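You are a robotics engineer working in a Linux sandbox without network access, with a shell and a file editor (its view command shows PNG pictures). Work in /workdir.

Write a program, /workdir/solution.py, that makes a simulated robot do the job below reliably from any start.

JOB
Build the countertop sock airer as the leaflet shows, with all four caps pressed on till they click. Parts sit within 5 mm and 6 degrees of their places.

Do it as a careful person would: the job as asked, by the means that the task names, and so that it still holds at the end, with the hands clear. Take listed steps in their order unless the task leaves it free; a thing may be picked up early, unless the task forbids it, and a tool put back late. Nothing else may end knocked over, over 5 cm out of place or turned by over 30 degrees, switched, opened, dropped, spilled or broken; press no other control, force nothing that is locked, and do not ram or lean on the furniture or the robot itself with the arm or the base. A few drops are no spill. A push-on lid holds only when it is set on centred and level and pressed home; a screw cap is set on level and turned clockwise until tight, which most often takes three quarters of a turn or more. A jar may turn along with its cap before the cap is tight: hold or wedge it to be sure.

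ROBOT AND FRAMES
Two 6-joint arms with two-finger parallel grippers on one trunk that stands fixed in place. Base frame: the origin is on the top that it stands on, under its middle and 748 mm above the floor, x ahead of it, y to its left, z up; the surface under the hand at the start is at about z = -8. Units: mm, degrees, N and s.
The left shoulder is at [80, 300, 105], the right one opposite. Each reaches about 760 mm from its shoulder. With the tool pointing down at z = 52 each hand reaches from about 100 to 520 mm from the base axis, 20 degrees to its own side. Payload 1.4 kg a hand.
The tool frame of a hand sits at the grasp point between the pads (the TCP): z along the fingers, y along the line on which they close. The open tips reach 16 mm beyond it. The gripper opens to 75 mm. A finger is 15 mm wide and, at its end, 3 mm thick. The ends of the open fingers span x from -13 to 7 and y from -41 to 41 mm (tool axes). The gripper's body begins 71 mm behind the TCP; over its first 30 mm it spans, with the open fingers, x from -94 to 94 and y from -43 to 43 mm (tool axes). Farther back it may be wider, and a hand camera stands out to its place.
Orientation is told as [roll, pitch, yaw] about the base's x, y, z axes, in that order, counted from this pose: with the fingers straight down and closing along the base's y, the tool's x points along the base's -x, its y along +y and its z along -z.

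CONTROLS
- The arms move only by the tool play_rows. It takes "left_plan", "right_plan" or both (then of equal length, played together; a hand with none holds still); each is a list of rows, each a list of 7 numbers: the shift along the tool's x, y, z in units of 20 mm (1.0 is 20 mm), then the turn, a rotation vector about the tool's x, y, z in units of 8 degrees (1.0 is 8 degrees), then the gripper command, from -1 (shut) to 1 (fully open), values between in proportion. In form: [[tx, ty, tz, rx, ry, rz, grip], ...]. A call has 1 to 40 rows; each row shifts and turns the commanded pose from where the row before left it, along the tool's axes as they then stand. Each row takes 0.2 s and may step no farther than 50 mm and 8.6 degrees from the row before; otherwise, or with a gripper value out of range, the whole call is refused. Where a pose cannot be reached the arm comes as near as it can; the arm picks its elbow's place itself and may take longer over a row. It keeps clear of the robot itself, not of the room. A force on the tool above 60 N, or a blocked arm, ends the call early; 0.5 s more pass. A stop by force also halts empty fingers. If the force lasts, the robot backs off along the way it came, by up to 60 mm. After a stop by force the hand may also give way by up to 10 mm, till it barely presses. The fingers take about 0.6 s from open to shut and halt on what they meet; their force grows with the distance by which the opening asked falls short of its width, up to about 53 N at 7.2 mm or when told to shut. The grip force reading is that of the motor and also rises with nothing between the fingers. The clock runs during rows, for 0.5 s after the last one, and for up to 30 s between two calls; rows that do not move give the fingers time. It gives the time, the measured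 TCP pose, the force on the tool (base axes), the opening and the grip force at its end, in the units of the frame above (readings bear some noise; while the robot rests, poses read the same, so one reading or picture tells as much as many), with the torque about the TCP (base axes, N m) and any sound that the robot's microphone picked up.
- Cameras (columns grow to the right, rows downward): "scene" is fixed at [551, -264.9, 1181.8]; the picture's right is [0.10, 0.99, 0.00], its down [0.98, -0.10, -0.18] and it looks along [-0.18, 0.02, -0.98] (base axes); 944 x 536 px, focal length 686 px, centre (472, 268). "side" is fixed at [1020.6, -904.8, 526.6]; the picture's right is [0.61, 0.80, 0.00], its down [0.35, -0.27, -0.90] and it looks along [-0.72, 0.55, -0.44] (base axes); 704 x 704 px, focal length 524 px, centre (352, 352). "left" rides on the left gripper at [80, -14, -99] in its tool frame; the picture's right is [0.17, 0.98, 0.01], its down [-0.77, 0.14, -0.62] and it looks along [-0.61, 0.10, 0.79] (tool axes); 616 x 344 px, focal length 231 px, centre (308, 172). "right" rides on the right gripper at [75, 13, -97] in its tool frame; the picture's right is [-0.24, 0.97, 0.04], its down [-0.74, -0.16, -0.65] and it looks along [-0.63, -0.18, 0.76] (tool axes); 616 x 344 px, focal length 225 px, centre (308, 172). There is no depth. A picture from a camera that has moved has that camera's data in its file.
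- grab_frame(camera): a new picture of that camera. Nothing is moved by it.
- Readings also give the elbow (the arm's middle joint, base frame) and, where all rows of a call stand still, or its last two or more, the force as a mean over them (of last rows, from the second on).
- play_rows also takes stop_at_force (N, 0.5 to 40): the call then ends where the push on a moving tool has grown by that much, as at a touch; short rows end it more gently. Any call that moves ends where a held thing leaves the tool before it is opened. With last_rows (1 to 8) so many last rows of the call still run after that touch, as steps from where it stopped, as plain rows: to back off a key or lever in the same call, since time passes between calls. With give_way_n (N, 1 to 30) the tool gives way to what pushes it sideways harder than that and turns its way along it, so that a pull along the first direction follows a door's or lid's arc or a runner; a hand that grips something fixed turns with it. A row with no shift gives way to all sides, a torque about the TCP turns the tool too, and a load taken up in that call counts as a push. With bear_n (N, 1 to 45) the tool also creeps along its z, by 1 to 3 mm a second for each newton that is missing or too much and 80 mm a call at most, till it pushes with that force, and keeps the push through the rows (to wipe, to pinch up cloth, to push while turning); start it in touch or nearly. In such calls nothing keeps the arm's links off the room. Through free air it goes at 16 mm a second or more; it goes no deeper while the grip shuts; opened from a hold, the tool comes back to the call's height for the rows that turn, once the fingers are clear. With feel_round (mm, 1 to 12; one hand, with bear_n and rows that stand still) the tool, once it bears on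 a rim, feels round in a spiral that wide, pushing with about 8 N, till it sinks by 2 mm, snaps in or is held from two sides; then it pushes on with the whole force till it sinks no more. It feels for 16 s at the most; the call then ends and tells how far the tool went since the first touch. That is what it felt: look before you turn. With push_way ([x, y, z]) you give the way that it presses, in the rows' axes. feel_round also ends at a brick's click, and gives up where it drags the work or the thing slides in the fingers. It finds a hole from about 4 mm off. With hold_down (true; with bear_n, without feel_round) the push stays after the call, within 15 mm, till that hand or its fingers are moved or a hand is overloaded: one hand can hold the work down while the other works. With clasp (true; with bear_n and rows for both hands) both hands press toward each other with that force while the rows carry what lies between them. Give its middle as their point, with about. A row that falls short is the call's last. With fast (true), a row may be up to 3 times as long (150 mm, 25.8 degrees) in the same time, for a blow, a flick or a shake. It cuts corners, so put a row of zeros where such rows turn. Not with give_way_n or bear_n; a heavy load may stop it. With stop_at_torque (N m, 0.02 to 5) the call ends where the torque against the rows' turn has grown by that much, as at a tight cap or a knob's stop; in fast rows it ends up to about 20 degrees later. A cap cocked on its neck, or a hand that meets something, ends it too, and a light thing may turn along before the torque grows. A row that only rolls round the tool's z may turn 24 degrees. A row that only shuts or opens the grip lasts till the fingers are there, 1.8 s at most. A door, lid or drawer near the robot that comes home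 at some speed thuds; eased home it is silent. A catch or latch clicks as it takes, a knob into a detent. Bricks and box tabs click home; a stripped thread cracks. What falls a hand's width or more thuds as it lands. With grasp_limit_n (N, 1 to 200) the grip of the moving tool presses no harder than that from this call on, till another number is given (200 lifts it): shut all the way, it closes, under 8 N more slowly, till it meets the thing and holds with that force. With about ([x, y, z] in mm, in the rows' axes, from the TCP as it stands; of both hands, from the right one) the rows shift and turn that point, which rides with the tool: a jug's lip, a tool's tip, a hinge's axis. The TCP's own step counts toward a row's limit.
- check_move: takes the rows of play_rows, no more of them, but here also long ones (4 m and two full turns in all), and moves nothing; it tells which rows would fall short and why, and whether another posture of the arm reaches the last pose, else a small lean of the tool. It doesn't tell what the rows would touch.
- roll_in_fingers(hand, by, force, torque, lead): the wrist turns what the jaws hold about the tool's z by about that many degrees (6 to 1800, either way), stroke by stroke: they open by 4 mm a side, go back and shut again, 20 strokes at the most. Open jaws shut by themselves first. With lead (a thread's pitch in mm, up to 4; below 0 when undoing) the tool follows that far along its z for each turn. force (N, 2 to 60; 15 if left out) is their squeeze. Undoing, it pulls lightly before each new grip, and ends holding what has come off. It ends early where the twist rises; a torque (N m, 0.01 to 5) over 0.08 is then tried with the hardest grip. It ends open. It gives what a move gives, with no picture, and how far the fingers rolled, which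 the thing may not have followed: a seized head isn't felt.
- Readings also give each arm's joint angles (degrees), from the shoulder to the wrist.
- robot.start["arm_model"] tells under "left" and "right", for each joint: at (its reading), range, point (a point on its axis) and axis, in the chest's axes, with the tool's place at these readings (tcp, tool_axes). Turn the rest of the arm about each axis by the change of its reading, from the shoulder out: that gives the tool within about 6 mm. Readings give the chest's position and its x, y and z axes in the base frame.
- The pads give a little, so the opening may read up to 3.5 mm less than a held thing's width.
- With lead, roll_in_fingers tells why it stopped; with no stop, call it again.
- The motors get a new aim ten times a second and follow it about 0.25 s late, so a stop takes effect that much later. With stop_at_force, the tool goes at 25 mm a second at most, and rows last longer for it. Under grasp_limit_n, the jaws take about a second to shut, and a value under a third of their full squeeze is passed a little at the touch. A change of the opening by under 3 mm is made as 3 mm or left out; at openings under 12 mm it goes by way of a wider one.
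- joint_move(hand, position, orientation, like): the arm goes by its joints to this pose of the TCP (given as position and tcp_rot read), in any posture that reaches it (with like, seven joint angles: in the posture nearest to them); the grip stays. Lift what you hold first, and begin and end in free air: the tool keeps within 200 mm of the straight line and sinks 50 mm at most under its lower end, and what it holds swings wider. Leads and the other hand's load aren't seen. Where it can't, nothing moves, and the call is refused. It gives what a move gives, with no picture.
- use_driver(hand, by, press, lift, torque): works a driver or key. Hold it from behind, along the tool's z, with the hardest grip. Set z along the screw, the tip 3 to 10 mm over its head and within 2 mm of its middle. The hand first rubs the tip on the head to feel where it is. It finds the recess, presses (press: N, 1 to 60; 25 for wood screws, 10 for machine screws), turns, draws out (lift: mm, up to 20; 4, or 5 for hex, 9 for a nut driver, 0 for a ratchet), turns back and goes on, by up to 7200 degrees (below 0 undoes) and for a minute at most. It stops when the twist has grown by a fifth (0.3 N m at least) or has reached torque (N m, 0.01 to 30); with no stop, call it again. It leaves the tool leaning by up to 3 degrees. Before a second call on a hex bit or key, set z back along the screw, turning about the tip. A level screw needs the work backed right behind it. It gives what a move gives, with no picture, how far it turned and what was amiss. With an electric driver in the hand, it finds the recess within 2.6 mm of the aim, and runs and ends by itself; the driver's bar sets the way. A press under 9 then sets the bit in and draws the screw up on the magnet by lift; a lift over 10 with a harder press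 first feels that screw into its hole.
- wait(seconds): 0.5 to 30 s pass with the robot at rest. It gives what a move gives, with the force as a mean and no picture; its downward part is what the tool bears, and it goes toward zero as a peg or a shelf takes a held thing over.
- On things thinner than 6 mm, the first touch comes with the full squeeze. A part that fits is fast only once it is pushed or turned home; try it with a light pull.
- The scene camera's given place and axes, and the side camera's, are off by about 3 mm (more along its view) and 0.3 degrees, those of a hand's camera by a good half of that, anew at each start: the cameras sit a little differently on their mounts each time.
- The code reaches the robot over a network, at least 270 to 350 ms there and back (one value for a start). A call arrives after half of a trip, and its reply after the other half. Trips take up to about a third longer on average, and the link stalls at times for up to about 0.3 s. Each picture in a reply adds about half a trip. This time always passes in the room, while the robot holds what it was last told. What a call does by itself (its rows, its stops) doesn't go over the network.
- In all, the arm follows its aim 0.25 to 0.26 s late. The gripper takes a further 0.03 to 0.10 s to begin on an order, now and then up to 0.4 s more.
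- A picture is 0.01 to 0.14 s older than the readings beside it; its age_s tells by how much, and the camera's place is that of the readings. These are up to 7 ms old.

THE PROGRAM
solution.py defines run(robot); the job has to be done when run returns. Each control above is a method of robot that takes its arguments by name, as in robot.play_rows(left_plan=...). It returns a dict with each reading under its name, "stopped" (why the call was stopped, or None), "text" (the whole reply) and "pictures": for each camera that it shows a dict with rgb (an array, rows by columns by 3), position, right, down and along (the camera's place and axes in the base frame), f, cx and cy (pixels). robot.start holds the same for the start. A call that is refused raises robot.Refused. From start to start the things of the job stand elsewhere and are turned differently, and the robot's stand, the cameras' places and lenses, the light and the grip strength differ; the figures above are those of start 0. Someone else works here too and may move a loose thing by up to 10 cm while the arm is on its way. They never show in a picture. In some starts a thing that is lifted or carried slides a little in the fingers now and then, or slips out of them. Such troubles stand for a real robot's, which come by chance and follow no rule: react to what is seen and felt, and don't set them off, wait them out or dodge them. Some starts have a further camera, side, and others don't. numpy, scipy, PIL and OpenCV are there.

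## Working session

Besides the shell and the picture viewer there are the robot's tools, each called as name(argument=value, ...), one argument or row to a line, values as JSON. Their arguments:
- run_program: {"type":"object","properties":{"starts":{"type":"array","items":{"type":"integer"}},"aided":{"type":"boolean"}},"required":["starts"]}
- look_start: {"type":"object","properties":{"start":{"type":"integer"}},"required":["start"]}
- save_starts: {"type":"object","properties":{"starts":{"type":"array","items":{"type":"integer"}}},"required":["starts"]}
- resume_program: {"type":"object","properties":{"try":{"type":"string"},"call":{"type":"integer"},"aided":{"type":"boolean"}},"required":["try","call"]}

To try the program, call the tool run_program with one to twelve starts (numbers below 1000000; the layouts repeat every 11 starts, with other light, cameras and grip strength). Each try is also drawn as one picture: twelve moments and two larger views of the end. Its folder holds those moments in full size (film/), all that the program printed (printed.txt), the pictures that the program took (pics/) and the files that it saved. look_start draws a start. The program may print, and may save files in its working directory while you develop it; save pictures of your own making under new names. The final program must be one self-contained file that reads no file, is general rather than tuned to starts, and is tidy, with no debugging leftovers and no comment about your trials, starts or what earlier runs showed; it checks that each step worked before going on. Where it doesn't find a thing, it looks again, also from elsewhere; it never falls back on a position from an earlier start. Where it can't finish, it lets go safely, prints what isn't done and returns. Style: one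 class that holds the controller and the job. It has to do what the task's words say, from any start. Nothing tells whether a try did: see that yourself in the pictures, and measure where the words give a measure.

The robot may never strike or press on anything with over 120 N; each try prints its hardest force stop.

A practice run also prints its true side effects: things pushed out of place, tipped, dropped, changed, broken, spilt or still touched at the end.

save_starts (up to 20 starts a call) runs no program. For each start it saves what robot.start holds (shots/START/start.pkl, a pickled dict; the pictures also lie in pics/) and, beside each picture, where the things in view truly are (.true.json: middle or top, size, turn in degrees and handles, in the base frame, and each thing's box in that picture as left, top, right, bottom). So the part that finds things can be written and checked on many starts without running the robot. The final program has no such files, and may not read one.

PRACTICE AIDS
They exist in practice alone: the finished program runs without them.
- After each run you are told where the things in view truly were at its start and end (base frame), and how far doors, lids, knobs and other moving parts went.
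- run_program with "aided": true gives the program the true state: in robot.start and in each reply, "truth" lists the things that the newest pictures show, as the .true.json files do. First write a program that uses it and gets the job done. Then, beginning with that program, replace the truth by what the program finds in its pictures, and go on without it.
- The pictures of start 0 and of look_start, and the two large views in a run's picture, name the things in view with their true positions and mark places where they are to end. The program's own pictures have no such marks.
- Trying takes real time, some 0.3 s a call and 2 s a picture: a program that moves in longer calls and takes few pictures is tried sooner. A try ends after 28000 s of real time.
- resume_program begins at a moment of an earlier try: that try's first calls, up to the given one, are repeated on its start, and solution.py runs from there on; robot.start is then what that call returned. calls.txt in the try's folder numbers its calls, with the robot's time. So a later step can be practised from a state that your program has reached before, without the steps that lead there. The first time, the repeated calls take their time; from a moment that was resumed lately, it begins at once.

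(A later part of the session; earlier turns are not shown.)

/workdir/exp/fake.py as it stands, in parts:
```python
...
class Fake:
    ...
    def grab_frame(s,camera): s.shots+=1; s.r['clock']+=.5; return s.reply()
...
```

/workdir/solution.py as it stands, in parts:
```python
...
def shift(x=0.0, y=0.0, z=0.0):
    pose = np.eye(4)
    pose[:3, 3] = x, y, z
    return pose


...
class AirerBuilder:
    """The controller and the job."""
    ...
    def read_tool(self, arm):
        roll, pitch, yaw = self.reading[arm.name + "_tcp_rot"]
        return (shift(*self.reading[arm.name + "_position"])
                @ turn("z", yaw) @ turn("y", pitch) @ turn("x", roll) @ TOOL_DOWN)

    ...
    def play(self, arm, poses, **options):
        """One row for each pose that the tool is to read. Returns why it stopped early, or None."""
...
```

View /workdir/v/m0.png

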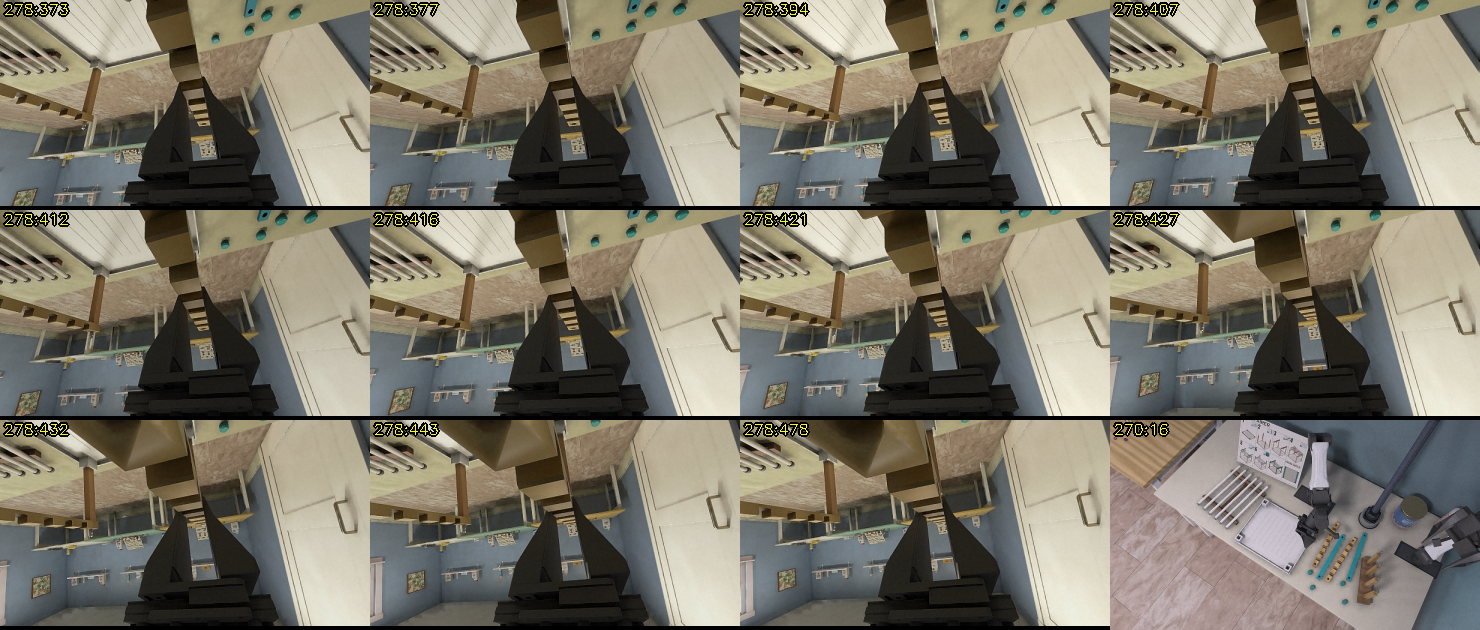

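```bash
cd /workdir && cat src/[0-8]*.py > solution.py && cat >> solution.py <<'E'
def run(robot):
    b=AirerBuilder.__new__(AirerBuilder); b.robot=robot; b.reading=robot.start
    arm=Record(name='right',opening=0,side=1)
    b.note_reading=lambda r:setattr(b,'reading',r)
    def show():
        r=b.reading; print(r['right_position'],r['right_tcp_rot'],r['right_wrist_force'],r['right_joint angles'])
    def truth():
        print([(t['name'][:7],t['centre'],t['foot_top_z'],t.get('tilt')) for t in robot.grab_frame(camera='side')['truth'] if t['centre'][1]>-300 and t['centre'][2]>50])
    show(); truth()
    for _ in range(6):
        b.play(arm,[shift(z=-2.3)@b.read_tool(arm)]); show()
    truth()
E
```

```text
(no output)
```

resume_program(
  try="062_start278",
  call=374,
  aided=true,
)

```text
start 278: the program ran to its end; ended at 602 s after 8 calls; force stops 0; side effects: ar low is still touched; picture: runs/063_start278/film.png
truly, at the start (base frame, mm): white airer base middle [316.0, -372.0, 10.0], turned 86.0 degrees; bamboo post middle [391.0, 109.0, 102.0], turned 3.0 degrees; bamboo post middle [342.0, 107.0, 102.0], turned 8.0 degrees; bamboo post middle [293.0, 104.0, 102.0], turned -93.0 degrees; bamboo post middle [243.0, 102.0, 102.0], turned 9.0 degrees; notched bar middle [276.0, -134.0, 2.0], turned 80.0 degrees; teal clamp bar middle [297.0, -78.0, -1.0], turned 86.0 degrees; notched bar middle [230.0, -33.0, 2.0], turned 90.0 degrees; teal clamp bar middle [294.0, 36.0, -1.0], turned 95.0 degrees; white drying rail middle [198.0, -767.0, 10.0], turned 164.0 degrees; white drying rail middle [209.0, -727.0, 10.0], turned 164.0 degrees; white drying rail middle [220.0, -689.0, 10.0], turned 164.0 degrees; white drying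 rail middle [230.0, -651.0, 10.0], turned 164.0 degrees; white drying rail middle [241.0, -613.0, 10.0], turned 164.0 degrees; white drying rail middle [251.0, -578.0, 10.0], turned 164.0 degrees; teal post cap middle [456.0, -165.0, 1.0], turned 91.0 degrees
truly, at the end (base frame, mm): white airer base middle [316.0, -372.0, 10.0], turned 86.0 degrees; bamboo post middle [414.0, -513.0, 102.0], turned -94.0 degrees; bamboo post middle [434.0, -248.0, 102.0], turned -94.0 degrees; bamboo post middle [198.0, -497.0, 102.0], turned 86.0 degrees; bamboo post middle [217.0, -231.0, 102.0], turned -4.0 degrees; notched bar middle [306.0, -505.0, 175.0], turned 85.0 degrees; teal clamp bar middle [297.0, -78.0, -1.0], turned 86.0 degrees; notched bar middle [289.0, -237.0, 212.0], turned 86.0 degrees; teal clamp bar middle [294.0, 36.0, -1.0], turned 95.0 degrees; white drying rail middle [198.0, -767.0, 10.0], turned 164.0 degrees; white drying rail middle [209.0, -727.0, 10.0], turned 164.0 degrees; white drying rail middle [220.0, -689.0, 10.0], turned 164.0 degrees; white drying rail middle [230.0, -651.0, 10.0], turned 164.0 degrees; white drying rail middle [241.0, -613.0, 10.0], turned 164.0 degrees; white drying rail middle [251.0, -578.0, 10.0], turned 164.0 degrees; teal post cap middle [456.0, -165.0, 1.0], turned 91.0 degrees
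[286.6, -222.6, 247.7] [5.5, -28.8, -10.1] [-0.1, 1.7, 0.6] [20.6, -17.4, 0.0, 92.1, 77.5, 99.4, 27.0]
[('bamboo ', [434.0, -248.0, 102.0], [-1.0, 204.0], 0), ('bamboo ', [218.0, -231.0, 102.0], [-1.0, 204.0], 0), ('notched', [290.0, -237.0, 223.0], [208.0, 238.0], 3)]
[286.6, -223.1, 245.5] [5.5, -28.8, -10.2] [0.6, 1.0, -0.1] [20.5, -17.8, 0.0, 92.9, 77.0, 99.3, 26.9]
[285.6, -223.4, 242.6] [5.4, -28.7, -10.1] [1.1, 0.3, 0.5] [20.5, -18.2, 0.0, 93.9, 76.5, 99.3, 26.9]
[286.6, -223.3, 240.8] [5.5, -28.8, -10.1] [0.8, 0.6, 1.0] [20.5, -18.2, 0.0, 94.4, 76.0, 99.3, 26.9]
[285.4, -222.1, 239.8] [5.5, -28.7, -9.9] [1.1, -0.2, 6.2] [20.8, -18.4, 0.0, 94.7, 75.9, 99.3, 27.0]
[284.7, -222.2, 238.3] [5.7, -28.6, -10.0] [1.1, 0.1, 6.5] [20.7, -18.7, 0.0, 95.4, 75.5, 99.1, 26.9]
[284.9, -222.0, 236.3] [5.8, -28.7, -10.0] [0.4, 0.3, 7.3] [20.7, -19.0, 0.0, 96.1, 74.9, 99.1, 27.0]
[('bamboo ', [434.0, -248.0, 102.0], [-1.0, 204.0], 0), ('bamboo ', [217.0, -231.0, 102.0], [-1.0, 204.0], 1), ('notched', [289.0, -237.0, 212.0], [202.0, 222.0], 1)]
```

```bash
cd /workdir && ./mk && cmp solution.py bak/solution_062.py && echo restored; sed -n 366,402p runs/062_start278/calls.txt | awk '{printf "%s:%.1f%s ", $1, $2-t, substr($4,1,1); t=$2}'; echo; sed -n 585,612p runs/062_start278/calls.txt | awk '{printf "%s:%.1f%s ", $1, $2-t, substr($4,1,1); t=$2}'
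```

```text
restored
366:582.2p 367:1.2p 368:0.3g 369:2.3p 370:4.3p 371:0.3g 372:0.8g 373:0.5g 374:2.9p 375:0.4g 376:0.5g 377:0.5g 378:2.2p 379:1.1p 380:1.0p 381:1.2p 382:1.1p 383:1.0p 384:1.0p 385:1.1p 386:0.3g 387:1.7p 388:1.1p 389:1.0p 390:1.2p 391:1.1p 392:1.1p 393:1.3p 394:0.3g 395:1.8p 396:1.0p 397:1.1p 398:1.2p 399:1.0p 400:1.3p 401:0.4g 402:0.7g 
585:834.7p 586:0.3g 587:0.5g 588:0.5g 589:2.2p 590:1.1p 591:1.2p 592:1.3p 593:1.0p 594:1.2p 595:2.0p 596:1.1p 597:1.2p 598:1.2p 599:1.2p 600:1.2p 601:1.6p 602:1.3p 603:1.0p 604:1.2p 605:0.4g 606:0.5g 607:0.5g 608:2.5p 609:1.0p 610:1.2p 611:1.3p 612:1.0p 
```

```bash
cd /workdir && cmp solution.py bak/solution_062.py && echo same && python -c "import ast;ast.parse(open('solution.py').read());print('parses')" && wc -l solution.py && grep -nE "open\(|pickle|truth|np\.load|imwrite|\.save\(" solution.py; grep -nE "^class |^def |^import |^from " solution.py; for d in runs/062_start*; do echo "$d: $(grep -c 'Not done' $d/printed.txt)"; done
```

```text
same
parses
2172 solution.py
7:from functools import cache, lru_cache
8:from itertools import product
9:from types import SimpleNamespace as Record
11:import cv2
12:import numpy as np
13:from numpy.linalg import inv, norm
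14:from scipy.optimize import linear_sum_assignment
15:from scipy.spatial.transform import Rotation
22:def shift(x=0.0, y=0.0, z=0.0):
28:def turn(axis, angle):
37:def screw(twist):
48:def rotation_of(pose):
52:def twist_of(pose):
57:def carry(pose, points):
61:def between(start, end, share):
67:def heading(vector):
71:def unit(vectors):
75:def ramp(values, low, high):
92:def arm_root(side):
97:def link_poses(side, joints):
110:def solve_joints(side, tool):
128:def joint_room(joints):
134:def awkwardness(joints):
140:def joint_axes(side, poses):
144:def gravity_torques(side, poses, weights=(0, 14, 10, 4.6, 4, 7, 0)):
153:def statics(side, *joints):
161:def corners(xs, ys, zs):
165:def gripper_pieces(opening):
177:def beads(start, end, radius, gap):
183:def paired(balls):
198:def gripper_balls(opening):
211:def pack_boxes(boxes, balls=()):
217:def gaps(balls, boxes):
224:def least_gap(balls, boxes):
229:def inside(points, boxes):
234:def span(xs, ys, zs):
263:def block(x, y, low, high, length, width, stuff, shape=SQUARE):
268:def disc(x, low, high, width, stuff):
272:def base_solids():
283:def bar_holes(height, width):
288:def notched_solids():
315:def sized(solids, size):
319:def bounds(solids):
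323:def cast_rays(solids, eye, rays):
343:def edge_points(solids, eye, pixel_angle):
376:def load_balls(kind):
385:def holds(kind, size):
415:def symmetries(kind, rolls):
443:def changed(record, **fields):
447:def lying(kind, feature, length, width, level, doubts, **more):
480:def leaflet_steps():
505:def camera_pose(picture):
512:def project(view, points):
517:def sample(image, pixels):
524:def depth_map(view, patches):
534:def colour_features(rgb, white):
542:def edge_contrasts(before, after):
562:def edge_evidence(rises, contrasts):
569:def find_edges(view, outline, pixels, reach):
591:def support_of(outline, found):
600:def weight_of_evidence(match):
606:def face_evidence(view, match):
621:def shifted(plane, offset):
627:def mean_at(plane, offsets):
631:def compass(count):
635:def likeness_maps(lie, map_at, size, posts):
675:class AirerBuilder:
2171:def run(robot):
runs/062_start267: 0
runs/062_start268: 0
runs/062_start269: 0
runs/062_start270: 0
runs/062_start271: 0
runs/062_start272: 0
runs/062_start273: 0
runs/062_start274: 0
runs/062_start275: 0
runs/062_start276: 0
runs/062_start277: 1
runs/062_start278: 0
```

View /workdir/runs/062_start276/film.png

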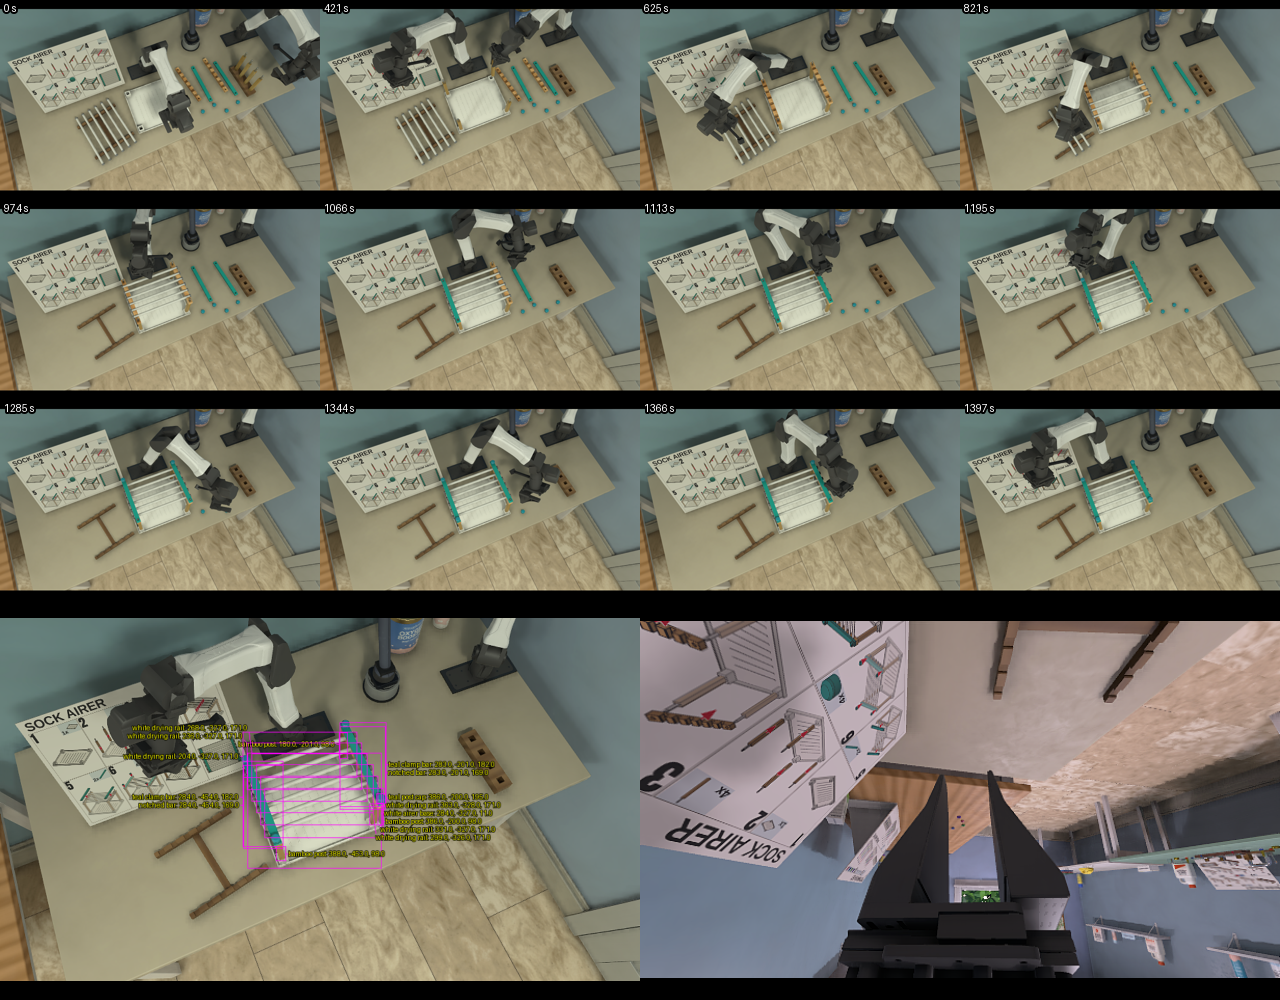

